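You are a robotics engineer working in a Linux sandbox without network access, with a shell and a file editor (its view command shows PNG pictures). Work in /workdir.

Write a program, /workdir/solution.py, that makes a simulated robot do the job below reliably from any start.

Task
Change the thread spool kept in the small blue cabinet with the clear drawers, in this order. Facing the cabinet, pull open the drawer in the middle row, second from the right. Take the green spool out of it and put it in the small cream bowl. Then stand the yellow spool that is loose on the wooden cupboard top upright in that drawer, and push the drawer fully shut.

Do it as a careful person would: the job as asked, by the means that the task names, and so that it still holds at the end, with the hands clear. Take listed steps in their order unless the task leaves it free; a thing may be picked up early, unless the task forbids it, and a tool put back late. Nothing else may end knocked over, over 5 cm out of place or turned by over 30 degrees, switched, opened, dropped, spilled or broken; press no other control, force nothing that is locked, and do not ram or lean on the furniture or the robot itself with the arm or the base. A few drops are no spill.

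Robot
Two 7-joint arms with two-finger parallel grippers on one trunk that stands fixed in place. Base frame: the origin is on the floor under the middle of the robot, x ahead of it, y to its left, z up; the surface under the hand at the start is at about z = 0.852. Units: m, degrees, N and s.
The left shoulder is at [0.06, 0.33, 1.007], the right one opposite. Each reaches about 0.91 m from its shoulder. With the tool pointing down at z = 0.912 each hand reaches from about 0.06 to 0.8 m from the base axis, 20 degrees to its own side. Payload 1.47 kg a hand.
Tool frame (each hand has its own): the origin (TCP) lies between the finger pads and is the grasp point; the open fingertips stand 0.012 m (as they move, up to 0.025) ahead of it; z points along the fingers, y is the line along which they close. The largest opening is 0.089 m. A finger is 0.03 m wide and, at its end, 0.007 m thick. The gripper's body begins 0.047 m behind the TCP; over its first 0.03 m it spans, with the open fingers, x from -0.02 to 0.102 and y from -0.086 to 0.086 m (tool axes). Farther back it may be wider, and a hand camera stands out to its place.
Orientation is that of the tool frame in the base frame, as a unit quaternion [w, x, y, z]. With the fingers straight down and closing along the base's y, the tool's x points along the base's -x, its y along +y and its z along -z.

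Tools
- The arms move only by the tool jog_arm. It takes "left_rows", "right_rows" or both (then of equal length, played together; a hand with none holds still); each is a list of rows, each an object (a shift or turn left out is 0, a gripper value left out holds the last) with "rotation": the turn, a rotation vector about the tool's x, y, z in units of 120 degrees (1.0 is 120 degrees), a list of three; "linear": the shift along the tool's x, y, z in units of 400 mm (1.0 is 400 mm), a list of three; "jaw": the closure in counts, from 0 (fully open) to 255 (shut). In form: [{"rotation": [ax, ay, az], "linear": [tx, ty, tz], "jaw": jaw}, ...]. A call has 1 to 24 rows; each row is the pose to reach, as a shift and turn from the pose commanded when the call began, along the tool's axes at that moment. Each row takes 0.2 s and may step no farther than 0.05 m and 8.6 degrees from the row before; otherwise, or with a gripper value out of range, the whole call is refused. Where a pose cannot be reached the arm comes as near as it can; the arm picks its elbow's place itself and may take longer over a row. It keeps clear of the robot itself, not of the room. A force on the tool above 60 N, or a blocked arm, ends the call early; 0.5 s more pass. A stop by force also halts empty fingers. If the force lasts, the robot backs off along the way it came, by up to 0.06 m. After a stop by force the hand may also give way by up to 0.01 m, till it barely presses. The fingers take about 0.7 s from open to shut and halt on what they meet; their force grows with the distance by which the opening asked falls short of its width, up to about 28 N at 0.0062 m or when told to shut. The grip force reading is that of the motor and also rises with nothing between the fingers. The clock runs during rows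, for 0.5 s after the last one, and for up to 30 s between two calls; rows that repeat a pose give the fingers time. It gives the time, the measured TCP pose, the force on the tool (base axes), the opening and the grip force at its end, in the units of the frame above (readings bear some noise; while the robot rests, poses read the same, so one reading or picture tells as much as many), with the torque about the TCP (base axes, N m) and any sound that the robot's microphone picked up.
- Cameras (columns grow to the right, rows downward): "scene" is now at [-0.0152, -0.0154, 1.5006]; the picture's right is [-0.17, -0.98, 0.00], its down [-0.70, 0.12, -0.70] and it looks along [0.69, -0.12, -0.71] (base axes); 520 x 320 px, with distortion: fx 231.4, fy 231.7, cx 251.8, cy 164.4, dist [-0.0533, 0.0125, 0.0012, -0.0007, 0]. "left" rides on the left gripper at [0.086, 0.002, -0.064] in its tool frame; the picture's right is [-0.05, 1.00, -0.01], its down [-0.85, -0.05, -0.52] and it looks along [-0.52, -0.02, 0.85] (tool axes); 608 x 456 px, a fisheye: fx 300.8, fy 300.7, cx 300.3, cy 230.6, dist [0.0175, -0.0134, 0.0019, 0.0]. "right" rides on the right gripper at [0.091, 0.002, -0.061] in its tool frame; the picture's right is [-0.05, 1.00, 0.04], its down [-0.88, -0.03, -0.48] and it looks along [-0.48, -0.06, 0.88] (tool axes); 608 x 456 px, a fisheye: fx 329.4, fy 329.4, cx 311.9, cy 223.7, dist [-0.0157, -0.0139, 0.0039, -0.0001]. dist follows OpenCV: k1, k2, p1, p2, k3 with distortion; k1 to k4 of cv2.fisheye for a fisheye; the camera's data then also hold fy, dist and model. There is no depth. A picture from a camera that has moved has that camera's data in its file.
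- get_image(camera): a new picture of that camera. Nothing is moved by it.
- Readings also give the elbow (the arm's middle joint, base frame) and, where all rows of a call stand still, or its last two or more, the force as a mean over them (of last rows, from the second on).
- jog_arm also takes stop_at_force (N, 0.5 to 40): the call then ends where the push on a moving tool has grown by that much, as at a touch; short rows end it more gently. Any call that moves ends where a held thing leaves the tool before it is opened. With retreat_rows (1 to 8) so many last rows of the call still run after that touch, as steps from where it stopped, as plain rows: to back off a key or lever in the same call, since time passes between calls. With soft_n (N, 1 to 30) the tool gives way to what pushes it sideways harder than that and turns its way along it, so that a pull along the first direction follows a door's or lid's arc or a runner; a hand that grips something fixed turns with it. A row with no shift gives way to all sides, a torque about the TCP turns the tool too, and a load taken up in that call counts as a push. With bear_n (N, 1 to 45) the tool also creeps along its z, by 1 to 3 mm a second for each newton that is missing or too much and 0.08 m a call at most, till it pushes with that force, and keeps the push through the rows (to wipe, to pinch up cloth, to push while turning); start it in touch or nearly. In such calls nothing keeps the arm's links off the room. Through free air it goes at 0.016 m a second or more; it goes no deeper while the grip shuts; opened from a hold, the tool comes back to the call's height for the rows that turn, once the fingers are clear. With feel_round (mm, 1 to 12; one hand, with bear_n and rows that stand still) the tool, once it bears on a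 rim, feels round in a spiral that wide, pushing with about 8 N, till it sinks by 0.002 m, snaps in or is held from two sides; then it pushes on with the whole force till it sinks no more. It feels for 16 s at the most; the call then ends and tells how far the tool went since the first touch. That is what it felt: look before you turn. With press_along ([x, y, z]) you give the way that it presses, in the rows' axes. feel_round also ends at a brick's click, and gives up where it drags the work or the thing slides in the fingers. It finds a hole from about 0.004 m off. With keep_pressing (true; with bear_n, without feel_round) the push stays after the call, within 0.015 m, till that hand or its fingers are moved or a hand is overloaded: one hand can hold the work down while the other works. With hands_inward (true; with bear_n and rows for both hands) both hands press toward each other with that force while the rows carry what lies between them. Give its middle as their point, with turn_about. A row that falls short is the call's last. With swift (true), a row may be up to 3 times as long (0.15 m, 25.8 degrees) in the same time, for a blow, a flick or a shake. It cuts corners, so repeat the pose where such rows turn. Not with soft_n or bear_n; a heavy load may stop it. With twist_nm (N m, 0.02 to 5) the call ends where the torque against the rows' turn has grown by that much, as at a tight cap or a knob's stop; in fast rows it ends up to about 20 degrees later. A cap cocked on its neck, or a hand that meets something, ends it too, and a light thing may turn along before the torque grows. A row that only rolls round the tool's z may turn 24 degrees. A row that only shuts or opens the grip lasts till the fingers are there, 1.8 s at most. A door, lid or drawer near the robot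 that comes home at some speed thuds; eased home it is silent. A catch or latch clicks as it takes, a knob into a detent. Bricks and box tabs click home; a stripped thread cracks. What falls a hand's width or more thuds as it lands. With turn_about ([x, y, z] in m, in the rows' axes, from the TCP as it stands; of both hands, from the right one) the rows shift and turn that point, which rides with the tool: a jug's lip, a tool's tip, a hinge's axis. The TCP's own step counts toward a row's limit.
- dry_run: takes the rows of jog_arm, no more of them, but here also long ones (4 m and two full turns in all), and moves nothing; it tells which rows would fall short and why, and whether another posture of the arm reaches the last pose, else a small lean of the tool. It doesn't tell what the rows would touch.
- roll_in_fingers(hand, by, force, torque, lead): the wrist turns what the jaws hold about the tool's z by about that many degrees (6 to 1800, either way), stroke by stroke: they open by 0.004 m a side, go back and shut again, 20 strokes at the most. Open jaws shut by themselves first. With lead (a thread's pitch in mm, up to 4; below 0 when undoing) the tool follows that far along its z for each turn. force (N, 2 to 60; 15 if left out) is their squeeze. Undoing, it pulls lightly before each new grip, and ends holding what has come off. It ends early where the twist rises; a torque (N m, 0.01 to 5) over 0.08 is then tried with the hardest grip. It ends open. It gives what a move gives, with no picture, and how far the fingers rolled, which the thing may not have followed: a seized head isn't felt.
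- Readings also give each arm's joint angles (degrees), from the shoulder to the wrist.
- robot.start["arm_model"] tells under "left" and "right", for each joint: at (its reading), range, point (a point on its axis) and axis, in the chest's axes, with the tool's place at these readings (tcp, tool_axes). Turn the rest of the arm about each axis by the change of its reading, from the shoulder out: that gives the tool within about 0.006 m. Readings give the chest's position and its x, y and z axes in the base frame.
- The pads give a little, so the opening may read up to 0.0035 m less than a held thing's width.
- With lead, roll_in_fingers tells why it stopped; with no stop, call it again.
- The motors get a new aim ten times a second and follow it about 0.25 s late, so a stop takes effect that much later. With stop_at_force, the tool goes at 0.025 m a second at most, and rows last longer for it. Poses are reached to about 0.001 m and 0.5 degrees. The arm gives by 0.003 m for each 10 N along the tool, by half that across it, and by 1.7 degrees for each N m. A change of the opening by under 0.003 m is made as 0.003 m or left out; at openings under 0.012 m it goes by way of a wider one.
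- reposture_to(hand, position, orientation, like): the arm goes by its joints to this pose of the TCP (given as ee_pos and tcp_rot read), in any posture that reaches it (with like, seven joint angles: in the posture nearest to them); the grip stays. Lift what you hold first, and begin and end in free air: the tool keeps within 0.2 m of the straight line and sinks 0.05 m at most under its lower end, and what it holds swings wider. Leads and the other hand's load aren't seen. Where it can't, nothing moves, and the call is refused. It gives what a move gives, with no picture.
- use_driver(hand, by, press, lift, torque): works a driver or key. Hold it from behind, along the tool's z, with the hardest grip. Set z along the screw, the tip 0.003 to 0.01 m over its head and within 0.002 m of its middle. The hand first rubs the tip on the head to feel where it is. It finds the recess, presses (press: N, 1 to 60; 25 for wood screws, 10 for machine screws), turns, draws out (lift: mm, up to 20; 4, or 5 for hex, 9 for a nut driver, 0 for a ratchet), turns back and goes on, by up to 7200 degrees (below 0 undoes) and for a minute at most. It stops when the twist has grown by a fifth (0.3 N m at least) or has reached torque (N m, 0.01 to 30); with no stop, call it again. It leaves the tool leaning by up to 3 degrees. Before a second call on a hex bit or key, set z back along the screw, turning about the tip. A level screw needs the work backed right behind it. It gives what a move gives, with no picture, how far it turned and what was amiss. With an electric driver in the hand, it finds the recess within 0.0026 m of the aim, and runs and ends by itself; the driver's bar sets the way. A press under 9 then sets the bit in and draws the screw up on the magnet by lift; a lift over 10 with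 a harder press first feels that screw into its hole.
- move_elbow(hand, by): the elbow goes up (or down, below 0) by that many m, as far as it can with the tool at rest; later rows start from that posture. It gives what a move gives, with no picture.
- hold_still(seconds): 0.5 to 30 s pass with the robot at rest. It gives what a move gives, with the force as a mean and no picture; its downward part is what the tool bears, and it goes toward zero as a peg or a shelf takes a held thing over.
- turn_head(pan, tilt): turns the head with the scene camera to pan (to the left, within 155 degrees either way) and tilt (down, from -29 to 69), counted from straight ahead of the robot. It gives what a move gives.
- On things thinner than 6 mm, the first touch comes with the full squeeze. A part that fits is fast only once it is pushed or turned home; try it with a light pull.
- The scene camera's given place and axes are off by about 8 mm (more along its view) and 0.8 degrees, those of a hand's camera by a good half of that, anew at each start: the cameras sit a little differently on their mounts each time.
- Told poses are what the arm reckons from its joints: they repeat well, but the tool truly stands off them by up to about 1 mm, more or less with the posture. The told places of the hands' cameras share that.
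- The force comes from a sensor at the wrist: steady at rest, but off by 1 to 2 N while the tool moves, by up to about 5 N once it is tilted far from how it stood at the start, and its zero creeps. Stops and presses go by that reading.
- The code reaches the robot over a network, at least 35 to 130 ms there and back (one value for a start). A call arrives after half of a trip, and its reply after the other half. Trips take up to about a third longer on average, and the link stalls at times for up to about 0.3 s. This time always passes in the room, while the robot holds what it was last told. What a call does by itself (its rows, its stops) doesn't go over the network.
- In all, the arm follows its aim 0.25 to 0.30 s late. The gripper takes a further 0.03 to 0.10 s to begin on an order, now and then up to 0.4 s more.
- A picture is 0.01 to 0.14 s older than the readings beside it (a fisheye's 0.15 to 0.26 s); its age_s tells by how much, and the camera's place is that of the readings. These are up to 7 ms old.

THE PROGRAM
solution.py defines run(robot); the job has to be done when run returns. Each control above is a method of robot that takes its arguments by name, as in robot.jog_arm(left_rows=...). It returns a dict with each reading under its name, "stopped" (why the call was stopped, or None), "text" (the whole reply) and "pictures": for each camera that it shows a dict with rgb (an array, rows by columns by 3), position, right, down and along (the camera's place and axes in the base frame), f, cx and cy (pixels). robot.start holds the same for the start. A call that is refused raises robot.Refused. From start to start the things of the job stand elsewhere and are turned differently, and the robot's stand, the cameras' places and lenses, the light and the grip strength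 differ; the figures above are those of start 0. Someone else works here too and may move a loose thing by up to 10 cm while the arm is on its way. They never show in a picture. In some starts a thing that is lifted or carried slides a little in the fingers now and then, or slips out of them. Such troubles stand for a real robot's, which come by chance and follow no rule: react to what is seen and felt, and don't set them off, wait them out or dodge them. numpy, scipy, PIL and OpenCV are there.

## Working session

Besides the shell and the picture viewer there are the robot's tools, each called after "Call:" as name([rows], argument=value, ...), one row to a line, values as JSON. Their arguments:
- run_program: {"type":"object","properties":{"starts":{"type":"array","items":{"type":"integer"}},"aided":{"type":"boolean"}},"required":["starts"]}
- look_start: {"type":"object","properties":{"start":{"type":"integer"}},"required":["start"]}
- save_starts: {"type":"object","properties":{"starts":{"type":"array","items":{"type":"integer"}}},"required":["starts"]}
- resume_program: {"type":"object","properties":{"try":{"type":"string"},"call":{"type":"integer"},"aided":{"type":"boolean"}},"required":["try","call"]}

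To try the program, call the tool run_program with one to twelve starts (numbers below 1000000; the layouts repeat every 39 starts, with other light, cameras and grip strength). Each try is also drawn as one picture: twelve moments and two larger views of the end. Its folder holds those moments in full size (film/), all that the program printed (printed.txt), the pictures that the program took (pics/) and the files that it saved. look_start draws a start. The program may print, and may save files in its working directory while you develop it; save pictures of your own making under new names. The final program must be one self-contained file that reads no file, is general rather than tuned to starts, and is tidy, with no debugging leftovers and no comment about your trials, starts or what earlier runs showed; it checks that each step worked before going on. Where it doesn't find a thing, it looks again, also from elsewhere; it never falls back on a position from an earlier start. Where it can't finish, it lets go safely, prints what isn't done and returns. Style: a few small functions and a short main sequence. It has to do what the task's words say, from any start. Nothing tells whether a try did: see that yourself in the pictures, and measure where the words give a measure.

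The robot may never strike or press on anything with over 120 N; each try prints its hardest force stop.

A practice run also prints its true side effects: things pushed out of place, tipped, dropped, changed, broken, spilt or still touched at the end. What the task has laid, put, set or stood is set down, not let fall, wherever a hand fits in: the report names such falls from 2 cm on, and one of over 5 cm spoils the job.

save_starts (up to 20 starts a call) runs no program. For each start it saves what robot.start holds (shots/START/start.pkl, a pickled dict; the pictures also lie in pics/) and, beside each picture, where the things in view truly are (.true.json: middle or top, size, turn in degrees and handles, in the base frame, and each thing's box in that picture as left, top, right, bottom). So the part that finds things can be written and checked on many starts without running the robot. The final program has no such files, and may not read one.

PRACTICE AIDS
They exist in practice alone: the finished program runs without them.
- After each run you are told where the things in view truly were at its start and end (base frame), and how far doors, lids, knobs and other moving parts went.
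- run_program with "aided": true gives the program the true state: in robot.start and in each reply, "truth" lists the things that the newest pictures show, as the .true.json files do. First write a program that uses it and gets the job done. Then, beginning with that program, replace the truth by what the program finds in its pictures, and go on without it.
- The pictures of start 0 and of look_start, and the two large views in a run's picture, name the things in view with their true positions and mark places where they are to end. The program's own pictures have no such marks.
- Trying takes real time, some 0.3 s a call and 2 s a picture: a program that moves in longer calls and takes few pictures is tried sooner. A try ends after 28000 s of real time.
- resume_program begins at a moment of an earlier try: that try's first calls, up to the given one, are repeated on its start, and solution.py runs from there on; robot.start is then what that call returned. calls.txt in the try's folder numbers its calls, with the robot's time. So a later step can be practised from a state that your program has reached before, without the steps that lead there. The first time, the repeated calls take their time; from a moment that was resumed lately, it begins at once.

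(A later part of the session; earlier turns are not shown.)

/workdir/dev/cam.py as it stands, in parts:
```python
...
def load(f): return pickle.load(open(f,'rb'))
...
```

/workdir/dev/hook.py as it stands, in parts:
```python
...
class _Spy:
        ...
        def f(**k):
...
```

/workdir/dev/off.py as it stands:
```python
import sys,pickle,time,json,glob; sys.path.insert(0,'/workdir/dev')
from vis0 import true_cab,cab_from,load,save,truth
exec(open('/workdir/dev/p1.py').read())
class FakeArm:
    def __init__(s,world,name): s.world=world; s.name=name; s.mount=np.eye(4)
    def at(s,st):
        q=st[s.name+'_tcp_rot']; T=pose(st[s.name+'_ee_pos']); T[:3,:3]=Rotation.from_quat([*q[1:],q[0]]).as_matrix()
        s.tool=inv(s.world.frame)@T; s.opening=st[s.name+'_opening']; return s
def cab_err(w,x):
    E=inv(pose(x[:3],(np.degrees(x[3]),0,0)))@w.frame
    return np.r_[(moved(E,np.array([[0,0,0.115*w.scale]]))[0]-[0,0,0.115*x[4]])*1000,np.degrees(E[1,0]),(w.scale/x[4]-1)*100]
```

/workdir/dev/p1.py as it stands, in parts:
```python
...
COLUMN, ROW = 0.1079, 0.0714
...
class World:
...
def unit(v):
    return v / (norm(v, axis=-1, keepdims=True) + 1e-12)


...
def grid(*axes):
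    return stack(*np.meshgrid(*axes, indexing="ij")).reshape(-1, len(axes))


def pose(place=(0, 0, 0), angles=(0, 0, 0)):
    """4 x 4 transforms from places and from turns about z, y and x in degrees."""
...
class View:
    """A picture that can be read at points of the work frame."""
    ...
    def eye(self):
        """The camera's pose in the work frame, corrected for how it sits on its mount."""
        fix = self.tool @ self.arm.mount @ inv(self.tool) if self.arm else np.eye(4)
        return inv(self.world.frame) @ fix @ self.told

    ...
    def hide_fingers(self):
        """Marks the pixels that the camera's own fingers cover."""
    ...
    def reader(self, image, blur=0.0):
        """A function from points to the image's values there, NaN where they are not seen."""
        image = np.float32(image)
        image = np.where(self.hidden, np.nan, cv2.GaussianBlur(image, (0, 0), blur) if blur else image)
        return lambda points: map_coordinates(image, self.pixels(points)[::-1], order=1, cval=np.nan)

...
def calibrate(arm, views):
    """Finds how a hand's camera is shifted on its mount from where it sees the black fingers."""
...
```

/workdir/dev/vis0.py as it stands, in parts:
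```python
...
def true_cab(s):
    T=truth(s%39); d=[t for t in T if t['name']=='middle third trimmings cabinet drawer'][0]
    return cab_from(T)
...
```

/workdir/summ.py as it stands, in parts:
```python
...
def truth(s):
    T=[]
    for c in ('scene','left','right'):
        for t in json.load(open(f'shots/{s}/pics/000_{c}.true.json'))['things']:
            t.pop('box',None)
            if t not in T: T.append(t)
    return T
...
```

```bash
cd /workdir && cat dev/vis0.py | head -40; cat dev/mont.py; cat summ.py | head -20; ls runs/007_start8; cat runs/007_start8/log.txt; python3 -c "
import pickle,json
d=pickle.load(open('runs/007_start8/snap04_left.pkl','rb'))
for t in d['st']['truth']: print(json.dumps(t)[:420])
"
```

```text
from cam import *
from scipy.ndimage import map_coordinates
def sample(img,pic,P):
    u=project(pic,P)
    return map_coordinates(img,[u[...,1],u[...,0]],order=1,cval=np.nan)
def search(score,mean,spread,rounds=12,count=150):
    rng=np.random.default_rng(0); mean=np.array(mean,float); spread=np.array(spread,float); cov=np.eye(len(mean))
    for _ in range(rounds):
        st=rng.multivariate_normal(0*mean,cov,count)
        el=st[np.argsort(-score(mean+st*spread))[:count//8]]
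        mean=mean+el.mean(0)*spread; cov=0.3*cov+0.7*el.T@el/len(el)
    return mean,score(mean[None])[0]
def tipz(w): return np.sqrt(0.055**2-(w/2-0.009)**2)-0.030
FP=dict(xo=0.015,yo=0.007,xt=0.0145,zt=0.0,z3=-0.001,x4=-0.014,y3=0.0,y4=0.0)
def finger_edges(w,d,F=FP):
    t=tipz(w); y=w/2
    E=[((F['xo'],y+F['yo'],t-0.002),(F['xo'],y+F['yo'],t-0.012),(0,1,0)),
       ((F['xt'],y+0.003,t+F['zt']),(F['xt'],y+0.006,t+F['zt']),(0.7,0,0.7)),
       ((-0.011,y+F['y3'],t+F['z3']),(0.011,y+F['y3'],t+F['z3']),(0,-1,0.5)),
       ((F['x4'],y+F['y4'],t-0.004),(F['x4'],y+F['y4'],t-0.03),(0,-1,0))]
    P=np.concatenate([np.linspace(a,b,8)[:,None]+np.outer([-d,d],n) for a,b,n in E])
    return np.concatenate([P,P*[1,-1,1]])
def calib(views,F=FP):
    # views: list of (pic,p,R,w); returns offset in tool axes
    off=np.zeros(3)
    for d,sp in((0.005,0.007),(0.002,0.003),(0.0006,0.001)):
        def score(x):
            s=0
            for pic,p,R,w in views:
                g=cv2.GaussianBlur(pic['rgb'].max(2).astype(np.float32),(0,0),d*800)
                v=sample(g,pic,p+(finger_edges(w,d,F)-x[:,None,None])@R.T)
                s=s+np.nan_to_num(np.arcsinh((v[...,1]-v[...,0])/10)).mean(1)
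            return s/len(views)
        off,sc=search(score,off,[sp]*3)
    return off,sc
import sys; sys.path.insert(0,'/workdir')
from summ import truth
def true_cab(s):
    T=truth(s%39); d=[t for t in T if t['name']=='middle third trimmings cabinet drawer'][0]
    return cab_from(T)
import sys,pickle,numpy as np
from PIL import Image
# mont.py out cols scale files...
out,cols,sc=sys.argv[1],int(sys.argv[2]),float(sys.argv[3]); ims=[]
for f in sys.argv[4:]:
    im=Image.fromarray(pickle.load(open(f,'rb'))['pic']['rgb']) if f.endswith('pkl') else Image.open(f).convert('RGB')
    ims.append(im.resize((int(im.width*sc),int(im.height*sc)),Image.LANCZOS))
w=max(i.width for i in ims);h=max(i.height for i in ims)
W=Image.new('RGB',(w*cols,h*((len(ims)+cols-1)//cols)))
for k,i in enumerate(ims): W.paste(i,(w*(k%cols),h*(k//cols)))
W.save(out)
import json,pickle,glob,sys,numpy as np
def truth(s):
    T=[]
    for c in ('scene','left','right'):
        for t in json.load(open(f'shots/{s}/pics/000_{c}.true.json'))['things']:
            t.pop('box',None)
            if t not in T: T.append(t)
    return T
if __name__=='__main__':
  for s in map(int,sys.argv[1:]):
    d=pickle.load(open(f'shots/{s}/start.pkl','rb'))
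    print('==',s,d['left_ee_pos'],d['right_ee_pos'],d['left_joint angles'],d['right_joint angles'])
    for t in truth(s):
        if t['name'] in('button','dial'): continue
        if 'centre' not in t: print('   ??',t); continue
        if 'drawer' in t['name']:
            if 'middle third' in t['name'] or t['now']!=0: print('  ',t['name'][:14],t['centre'],t['handles'],t['axis'],t['now'],t['shut_open'])
        else: print('  ',t['name'],t['centre'],t.get('size'),t.get('tilt'),t.get('foot_top_z'))
calls.txt
film
film.png
log.txt
pics
printed.txt
snap00_left.pkl
snap01_right.pkl
snap02_scene.pkl
snap03_left.pkl
snap04_left.pkl
snap05_right.pkl
snap06_left.pkl
solution.py
start.pkl
1 3.9 repost l   [0.3453, 0.3075, 1.2223] F [-0.1, 0.0, 0.3] op 0.0889 [-8, -37, 7, 109, 4, 98, -3] dq 0  
2 7.7 repost l   [0.2986, 0.2187, 1.2602] F [0.2, 0.1, 0.0] op 0.0889 [27, -45, -1, 110, -1, 95, -159] dq 2  
4 SNAP 0 left
5 10.6 repost r   [0.2987, -0.2192, 1.2608] F [0.1, 0.0, -0.7] op 0.0889 [27, -45, -1, 110, -1, 95, -159] dq 2  
7 SNAP 1 right
8 SNAP 2 scene
9 16.4 repost l   [0.4125, 0.3354, 1.2602] F [-0.1, 0.1, -0.1] op 0.0889 [1, -20, -1, 89, 0, 103, -160] dq 1  
10 18.6 repost l   [0.4558, 0.5355, 1.2122] F [-0.2, 0.0, 0.0] op 0.0889 [-20, 6, -9, 67, 3, 112, -164] dq 9  
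12 SNAP 3 left
13 22.3 repost l   [0.6435, 0.1586, 1.1312] F [-0.7, 0.2, -0.4] op 0.0889 [21, 25, 2, 59, -15, 90, -114] dq 1  
15 SNAP 4 left
16 25.6 repost l   [0.4743, 0.1822, 1.2496] F [-0.2, 0.6, -0.2] op 0.0889 [18, -10, 5, 84, -7, 92, -138] dq 4  
17 27.1 repost l   [0.2986, 0.2191, 1.2605] F [0.1, 0.4, 0.0] op 0.0889 [27, -45, -1, 110, -1, 95, -159] dq 2  
18 29.4 repost r   [0.4728, -0.0526, 1.2438] F [0.1, 0.0, -0.4] op 0.0889 [32, -8, 3, 87, -4, 79, -161] dq 4  
19 31.7 repost r   [0.5754, 0.1555, 1.0968] F [0.4, -0.2, -0.1] op 0.0889 [44, 30, 2, 64, -9, 62, -161] dq 2  
21 SNAP 5 right
22 35.6 repost r   [0.4755, -0.055, 1.2431] F [0.3, -0.3, -0.4] op 0.0889 [35, -8, 0, 87, -5, 79, -161] dq 0  
23 37.1 repost r   [0.2987, -0.2191, 1.26] F [0.3, -0.2, -0.1] op 0.0889 [27, -45, -1, 110, -1, 95, -159] dq 2  
24 39.1 repost l   [0.4483, 0.3297, 1.189] F [-0.1, 0.1, -0.2] op 0.0889 [5, -28, -2, 112, -5, 79, -156] dq 1  
25 41.2 repost l   [0.5026, 0.5279, 1.0786] F [-0.2, 0.1, -0.2] op 0.0889 [-21, -10, -1, 114, -7, 63, -154] dq 1  
27 SNAP 6 left
{"name": "middle third trimmings cabinet drawer", "centre": [0.571, 0.601, 0.924], "handles": [[0.51, 0.541, 0.94]], "moves": "slides", "axis": [-0.71, -0.7, 0.0], "now": 0.0258, "shut_open": [0.0, 0.129]}
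{"name": "thread spool", "centre": [0.541, 0.56, 0.93], "size": [0.028, 0.028, 0.042], "yaw": 146.0, "tilt": 0, "foot_top_z": [0.909, 0.951]}
{"name": "small bowl", "centre": [0.473, 0.484, 0.851], "size": [0.131, 0.128, 0.046], "yaw": 171.0, "tilt": 0, "foot_top_z": [0.827, 0.874]}
{"name": "thread spool", "centre": [0.796, 0.517, 0.849], "size": [0.028, 0.028, 0.042], "yaw": 175.0, "tilt": 0, "foot_top_z": [0.827, 0.87]}
{"name": "middle third trimmings cabinet drawer inside", "top": [0.572, 0.602, 0.909], "size": [0.091, 0.15], "yaw": -45.0}
{"name": "dial", "centre": [0.744, 0.265, 0.877], "moves": "turns", "axis": [0.0, 0.0, -1.0], "pivot": [0.744, 0.265, 0.868], "now": 0.0, "shut_open": [0.0, 355.0]}
{"name": "water bottle cap", "centre": [0.933, 0.218, 1.018], "size": [0.031, 0.031, 0.016], "yaw": -45.0, "tilt": 0, "foot_top_z": [1.01, 1.026]}
{"name": "drying timer", "centre": [0.744, 0.265, 0.845], "size": [0.064, 0.064, 0.036], "yaw": -45.0, "tilt": 0, "foot_top_z": [0.827, 0.863]}
{"name": "water bottle", "centre": [0.933, 0.218, 0.925], "size": [0.063, 0.063, 0.195], "yaw": -45.0, "tilt": 0, "foot_top_z": [0.827, 1.022]}
{"name": "button", "centre": [0.643, 0.523, 0.981], "size": [0.021, 0.021, 0.004], "yaw": 138.0, "tilt": 180, "foot_top_z": [0.979, 0.982]}
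{"name": "top right trimmings cabinet drawer", "centre": [0.663, 0.544, 0.994], "handles": [[0.602, 0.484, 1.01]], "moves": "slides", "axis": [-0.71, -0.7, 0.0], "now": 0.0, "shut_open": [0.0, 0.129]}
{"name": "button", "centre": [0.633, 0.553, 0.981], "size": [0.021, 0.021, 0.004], "yaw": 11.0, "tilt": 0, "foot_top_z": [0.979, 0.982]}
{"name": "middle right trimmings cabinet drawer", "centre": [0.663, 0.544, 0.924], "handles": [[0.602, 0.484, 0.94]], "moves": "slides", "axis": [-0.71, -0.7, 0.0], "now": 0.0, "shut_open": [0.0, 0.129]}
```

View /workdir/start0/pics/000_scene.png

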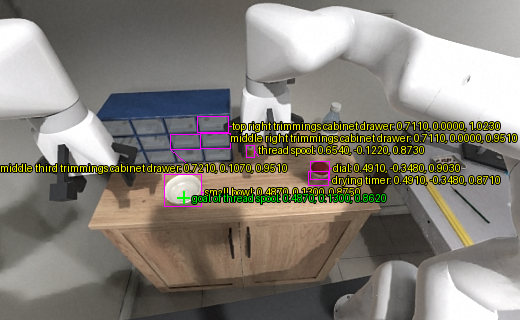

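```bash
cd /workdir && ls runs/007_start32 runs/004_start35 runs/003_start0 | grep -v '^film\|txt' | tr '\n' ' '; python3 dev/mont.py /tmp/m.png 3 0.85 runs/007_start32/snap07*.pkl runs/007_start8/snap06*.pkl runs/007_start8/snap04*.pkl runs/007_start32/snap04*.pkl  runs/007_start32/snap03*.pkl runs/007_start32/snap06*.pkl; python3 -c "
import pickle
d=pickle.load(open('/workdir/runs/004_start35/'+sorted([f for f in __import__('os').listdir('/workdir/runs/004_start35') if f.endswith('pkl')])[0],'rb')); print(d.keys())"
```

```text
runs/003_start0: pics snap00_left.pkl snap01_left.pkl snap02_left.pkl snap03_right.pkl snap04_right.pkl snap05_right.pkl snap06_right.pkl snap07_right.pkl snap08_scene.pkl solution.py  runs/004_start35: pics snap00_left.pkl snap01_left.pkl snap02_left.pkl snap03_left.pkl snap04_left.pkl snap05_left.pkl snap06_left.pkl snap07_left.pkl snap08_left.pkl snap09_scene.pkl solution.py  runs/007_start32: pics snap00_left.pkl snap01_right.pkl snap02_scene.pkl snap03_left.pkl snap04_left.pkl snap05_right.pkl snap06_right.pkl snap07_left.pkl solution.py start.pkl dict_keys(['pic', 'cam', 'st'])
```

View /tmp/m.png

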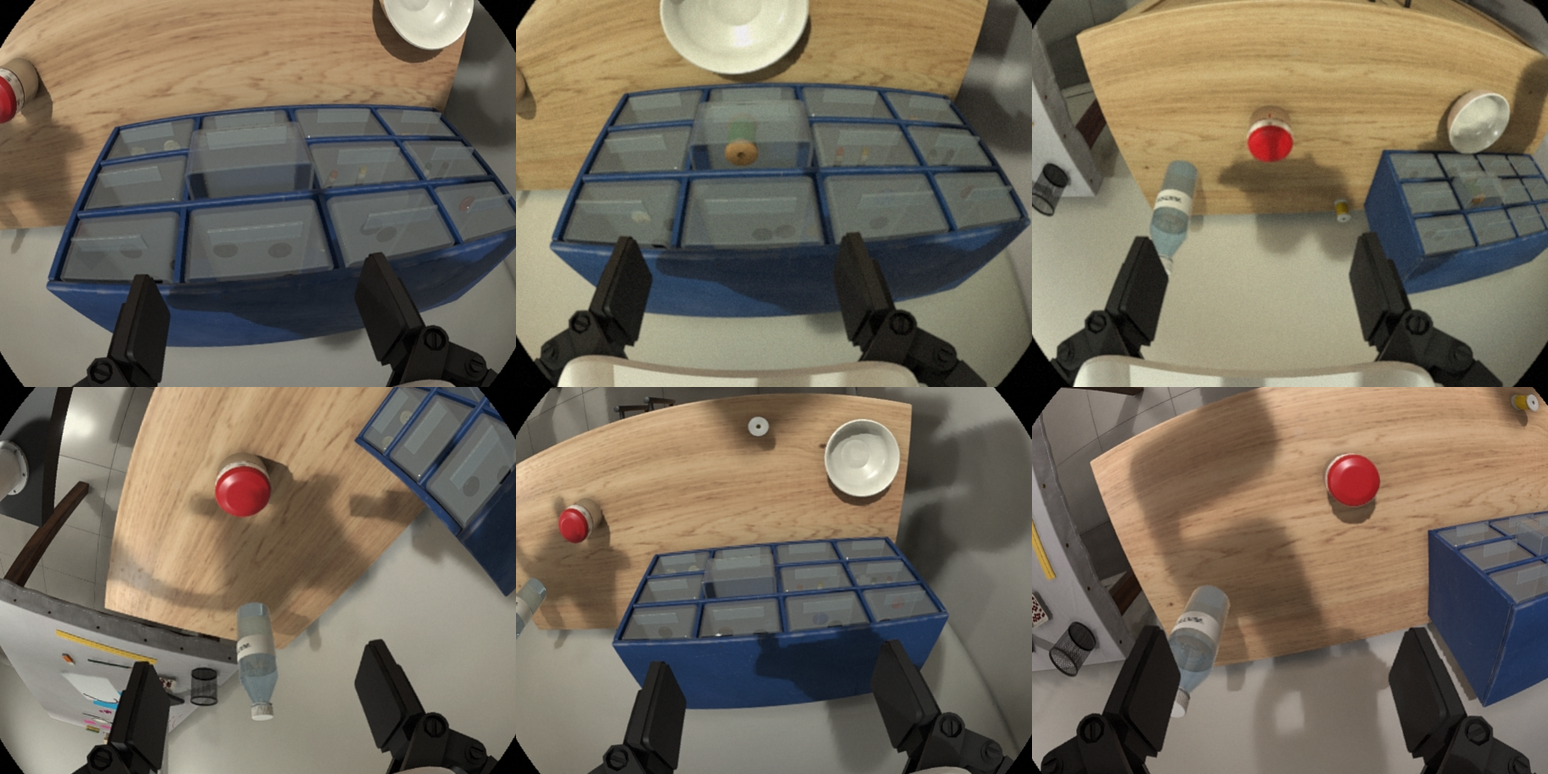

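```bash
cd /workdir && python3 dev/mont.py /tmp/m.png 3 0.8 runs/004_start35/snap0[3-8]*.pkl; cat > /tmp/lay.py <<'E'
exec(open('/workdir/dev/off.py').read())
np.set_printoptions(precision=2,suppress=True,linewidth=200)
R={}
for s in range(39):
    x=true_cab(s); F=inv(pose(x[:3],(np.degrees(x[3]),0,0)))
    for t in truth(s):
        if t['name'] in('drying timer','water bottle','small bowl') or (t['name']=='thread spool' and t['centre'][2]-x[2]<0.04):
            R.setdefault(t['name'],[]).append((F@[*t['centre'],1])[:2]/x[4])
for n,v in R.items(): v=np.array(v); print(n,len(v),v.min(0),v.max(0))
print({t['name'] for s in range(39) for t in truth(s) if 'drawer' not in t['name']})
E
python3 /tmp/lay.py
```

```text
small bowl 39 [-0.04 -0.21] [0.21 0.37]
thread spool 41 [-0.16 -0.22] [0.23 0.58]
drying timer 19 [0.02 0.19] [0.11 0.48]
water bottle 2 [-0.04  0.54] [-0.04  0.54]
{'small bowl', 'water bottle', 'water bottle cap', 'drying timer', 'crayon', 'thread spool', 'button', 'dial'}
```

View /tmp/m.png

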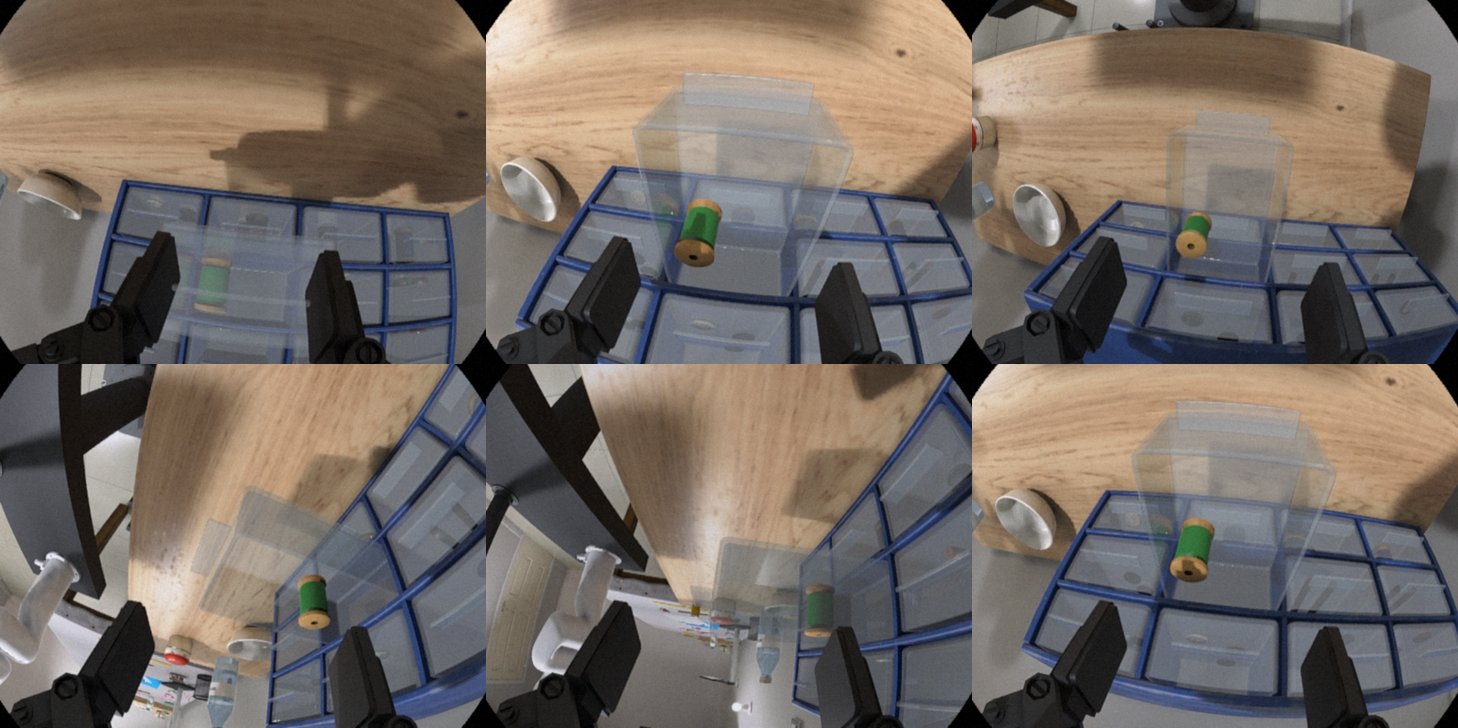

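```bash
cd /workdir && sed -n 40,70p dev/vis0.py; cat >> dev/off.py <<'E'
import re,os
np.set_printoptions(precision=3,suppress=True,linewidth=200)
def true_world(s):
    x=true_cab(s); w=World(); w.frame=pose(x[:3],(np.degrees(x[3]),0,0)); w.scale=x[4]; return w
def run_views(d,cal=True):
    s=int(d.rstrip('/').split('start')[-1]); w=true_world(s)
    arms={n:FakeArm(w,n) for n in('left','right')}; V=[]
    for f in sorted(glob.glob(d+'/snap*.pkl')):
        p=pickle.load(open(f,'rb')); a=arms[p['cam']].at(p['st']) if p['cam'] in arms else None
        v=View(p['pic'],w,a); v.st=p['st']; v.name=f[5:].replace('.pkl','').replace('start','s').replace('snap',''); V.append(v)
    for a in arms.values():
        vs=[v for v in V if v.arm is a and v.opening>0.08][:3]
        if vs and cal: calibrate(a,vs)
    for v in V:
        if v.arm: v.hidden[:]=0; v.hide_fingers()
    return s,w,V
def things(v,name):
    return [dict(t,at=(inv(v.world.frame)@[*t['centre'],1])[:3]) for t in v.st.get('truth',[]) if t['name']==name]
E
cat > /tmp/t1.py <<'E'
exec(open('/workdir/dev/off.py').read())
for d in sorted(glob.glob('runs/00[3-7]*')):
    s,w,V=run_views(d); k=w.scale
    for v in V:
        U=v.reader(v.red-v.green); W=v.reader(v.green-v.blue)
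        top=grid(np.linspace(0.02,0.25,24),np.linspace(-0.25,0.6,80),[0])*k
        fr=np.vstack([grid([0],np.linspace(-.04,.04,8)+c*COLUMN,np.linspace(.09,.13,5)+r*ROW) for c in(-2,-1,0,1) for r in(-1,0,1)])*k
        o=[v.name,'wood',np.array([np.nanpercentile(R(top),65) for R in(U,W)]),'front',np.array([np.nanmedian(R(fr)) for R in(U,W)])]
        if v.arm:
            m=(cv2.erode(v.hidden,np.ones((25,25)))>0)&(v.rgb.max(2)<70); c=np.log(v.rgb[m].mean(0)); o+=['fing',-np.diff(c)]
        for t in things(v,'thread spool'):
            p=t['at']+0.012*unit((v.eye[:3,3]-t['at'])*[1,1,0])-[0,0,.003]
            o+=['G' if t['at'][2]>.05 else 'Y',np.array([R(p[None])[0] for R in(U,W)])]
        with np.printoptions(precision=2): print(*o)
E
python3 /tmp/t1.py 2>/dev/null
```

```text
    return cab_from(T)
COLS={'left':-2,'second':-1,'third':0,'right':1}; ROWS={'bottom':-1,'middle':0,'top':1}
def cab_from(T):
    from scipy.optimize import least_squares
    D=[t for t in T if t['name'].endswith('cabinet drawer')]
    z=[t['foot_top_z'][0] for t in T if t['name'] in('small bowl','drying timer')]
    def res(x):
        R=Rot.from_euler('z',x[3]).as_matrix(); r=[]
        for t in D:
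            w=t['name'].split(); b=COLS[w[1]]*0.1078; zz=ROWS[w[0]]*0.0713
            r+=list(x[:3]+R@(x[4]*np.array([0.009,b,0.1153+zz])+[t['now'],0,0])-t['handles'][0])
            r+=list(x[:3]+R@(x[4]*np.array([0.009-0.0877,b,0.0992+zz])+[t['now'],0,0])-t['centre'])
            r+=list((R[:2,0]-t['axis'][:2])*0.1)+[x[4]*0.132-t['shut_open'][1]]
        return r+[x[2]-v for v in z]
    d=D[0]
    return least_squares(res,[*d['centre'],np.arctan2(d['axis'][1],d['axis'][0])%(2*np.pi),1]).x
003_s0/00_left wood [0.22 0.17] front [ 0.02 -0.07] fing [ 0.1  -0.01] G [ 0.01 -0.03] Y [0.26 1.28] Y [ 0.04 -0.03]
003_s0/01_left wood [0.22 0.16] front [ 0.02 -0.06] fing [ 0.11 -0.03] G [ 0.01 -0.03] Y [0.27 1.2 ] Y [ 0.03 -0.05]
003_s0/02_left wood [0.22 0.16] front [ 0.02 -0.06] fing [ 0.12 -0.02] G [ 0.01 -0.02] Y [0.26 1.25] Y [ 0.03 -0.05]
003_s0/03_right wood [0.16 0.16] front [-0.01 -0.07] fing [ 0.05 -0.01] G [-0.26 -0.47] Y [nan nan]
003_s0/04_right wood [0.16 0.15] front [-0.01 -0.07] fing [ 0.06 -0.01] G [-0.24 -0.48] Y [nan nan]
003_s0/05_right wood [0.16 0.15] front [-0.01 -0.07] fing [ 0.06 -0.  ] G [-0.23 -0.48] Y [nan nan]
003_s0/06_right wood [0.16 0.15] front [-0.01 -0.07] fing [ 0.05 -0.01] G [-0.23 -0.47] Y [nan nan]
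003_s0/07_right wood [0.16 0.15] front [-0.01 -0.07] fing [ 0.06 -0.  ] G [-0.24 -0.48] Y [nan nan]
003_s0/08_scene wood [0.18 0.19] front [-0.03 -0.02] G [-0.06 -0.09] Y [0.11 0.25]
004_s35/00_left wood [0.19 0.22] front [-0.04 -0.06] fing [ 0.02 -0.01] G [-0.24 -0.42] Y [nan nan] Y [-0.03 -0.04]
004_s35/01_left wood [0.19 0.22] front [-0.03 -0.06] fing [0.09 0.04] G [-0.03 -0.05] Y [nan nan] Y [-0.02 -0.03] Y [-0.01 -0.04]
004_s35/02_left wood [0.18 0.21] front [-0.03 -0.05] fing [0.08 0.04] G [-0.04 -0.05] Y [nan nan] Y [-0.02 -0.05] Y [-0.03 -0.05]
004_s35/03_left wood [0.2  0.22] front [-0.04 -0.06] fing [0.06 0.03] G [-0.21  0.11] Y [nan nan] Y [ 0.01 -0.01] Y [-0.04 -0.06] Y [nan nan]
004_s35/04_left wood [0.18 0.21] front [-0.04 -0.06] fing [ 0.02 -0.02] G [-0.54  0.58] Y [nan nan] Y [-0.05 -0.07]
004_s35/05_left wood [0.18 0.22] front [-0.03 -0.06] fing [-0.02 -0.08] G [-0.65  0.57] Y [nan nan] Y [-0.08 -0.15]
004_s35/06_left wood [0.15 0.18] front [-0.03 -0.06] fing [0.03 0.  ] G [-0.59  0.57] Y [nan nan]
004_s35/07_left wood [0.11 0.13] front [-0.03 -0.04] fing [0.03 0.  ] G [-0.2   0.17] Y [0.25 1.41]
004_s35/08_left wood [0.18 0.21] front [-0.04 -0.06] fing [ 0.03 -0.  ] G [-0.7   0.59] Y [nan nan] Y [-0.04 -0.07]
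004_s35/09_scene wood [0.16 0.36] front [-0.07  0.06] G [-0.03  0.22] Y [0.16 0.34] Y [-0.08  0.08]
005_s35/00_left wood [0.15 0.18] front [-0.04 -0.06] fing [0.09 0.06] G [-0.73  0.63] Y [nan nan] Y [-0.05 -0.07]
005_s35/01_left wood [0.14 0.18] front [-0.04 -0.05] fing [0.09 0.05] G [-0.7  0.6] Y [nan nan] Y [-0.05 -0.06]
005_s35/02_left wood [0.13 0.17] front [-0.04 -0.05] fing [0.09 0.06] G [-0.7  0.6] Y [nan nan] Y [-0.06 -0.06]
005_s35/03_left wood [0.12 0.16] front [-0.04 -0.05] fing [0.09 0.06] G [-0.7  0.6] Y [nan nan] Y [-0.04 -0.07]
005_s35/04_left wood [0.12 0.17] front [-0.04 -0.06] fing [0.09 0.05] G [-0.69  0.58] Y [nan nan] Y [-0.05 -0.07]
005_s35/05_left wood [0.13 0.17] front [-0.04 -0.06] fing [0.08 0.05] G [-0.68  0.58] Y [nan nan] Y [-0.04 -0.06]
005_s35/06_left wood [0.15 0.19] front [-0.04 -0.06] fing [0.08 0.05] G [-0.71  0.59] Y [nan nan] Y [-0.04 -0.06]
005_s35/07_left wood [0.18 0.21] front [-0.04 -0.06] fing [0.05 0.02] G [-0.7   0.59] Y [nan nan]
006_s35/00_left wood [0.14 0.18] front [-0.04 -0.05] fing [0.1  0.07] G [-0.71  0.59] Y [nan nan] Y [-0.04 -0.08]
007_s32/00_left wood [0.2  0.28] front [-0.04  0.02] fing [0.03 0.07] G [-0.22 -0.31] Y [0.19 0.76]
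007_s32/01_right wood [0.23 0.26] front [-0.   -0.01] fing [0.11 0.07] G [-0.12 -0.25] Y [0.23 1.37]
007_s32/02_scene wood [0.18 0.29] front [-0.06 -0.01] G [-0.12 -0.21] Y [0.16 1.1 ]
007_s32/03_left wood [0.19 0.27] front [-0.03  0.02] fing [0.02 0.05] Y [0.1  0.14]
007_s32/04_left wood [0.19 0.26] front [-0.03  0.02] fing [0.06 0.1 ] Y [nan nan]
007_s32/05_right wood [0.23 0.26] front [ 0.   -0.01] fing [0.1  0.06] Y [0.23 1.18]
007_s32/06_right wood [0.23 0.26] front [0.02 0.01] fing [0.1  0.07] Y [0.26 1.38]
007_s32/07_left wood [0.2  0.28] front [-0.03  0.02] fing [0.05 0.06] Y [nan nan]
007_s8/00_left wood [0.18 0.39] front [-0.06  0.08] fing [0.03 0.16] G [-0.15  0.2 ] Y [-0.13 -0.1 ]
007_s8/01_right wood [0.24 0.32] front [ 0.01 -0.02] fing [0.09 0.06] G [-0.06  0.08] Y [0.22 0.99]
007_s8/02_scene wood [0.24 0.43] front [0.04 0.04] G [0.05 0.05] Y [0.21 0.98]
007_s8/03_left wood [0.17 0.38] front [-0.03  0.1 ] fing [-0.01  0.12] G [-0.15  0.25] Y [-0.41 -0.34] Y [-0.06  0.05]
007_s8/04_left wood [0.17 0.39] front [-0.05  0.09] fing [0.02 0.14] G [-0.09  0.2 ] Y [0.21 1.29]
007_s8/05_right wood [0.24 0.31] front [ 0.01 -0.01] fing [0.11 0.08] G [-0.08  0.11] Y [0.24 1.35]
007_s8/06_left wood [0.18 0.4 ] front [-0.04  0.09] fing [0.03 0.13] G [-0.14  0.24] Y [-0.12 -0.08]
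```

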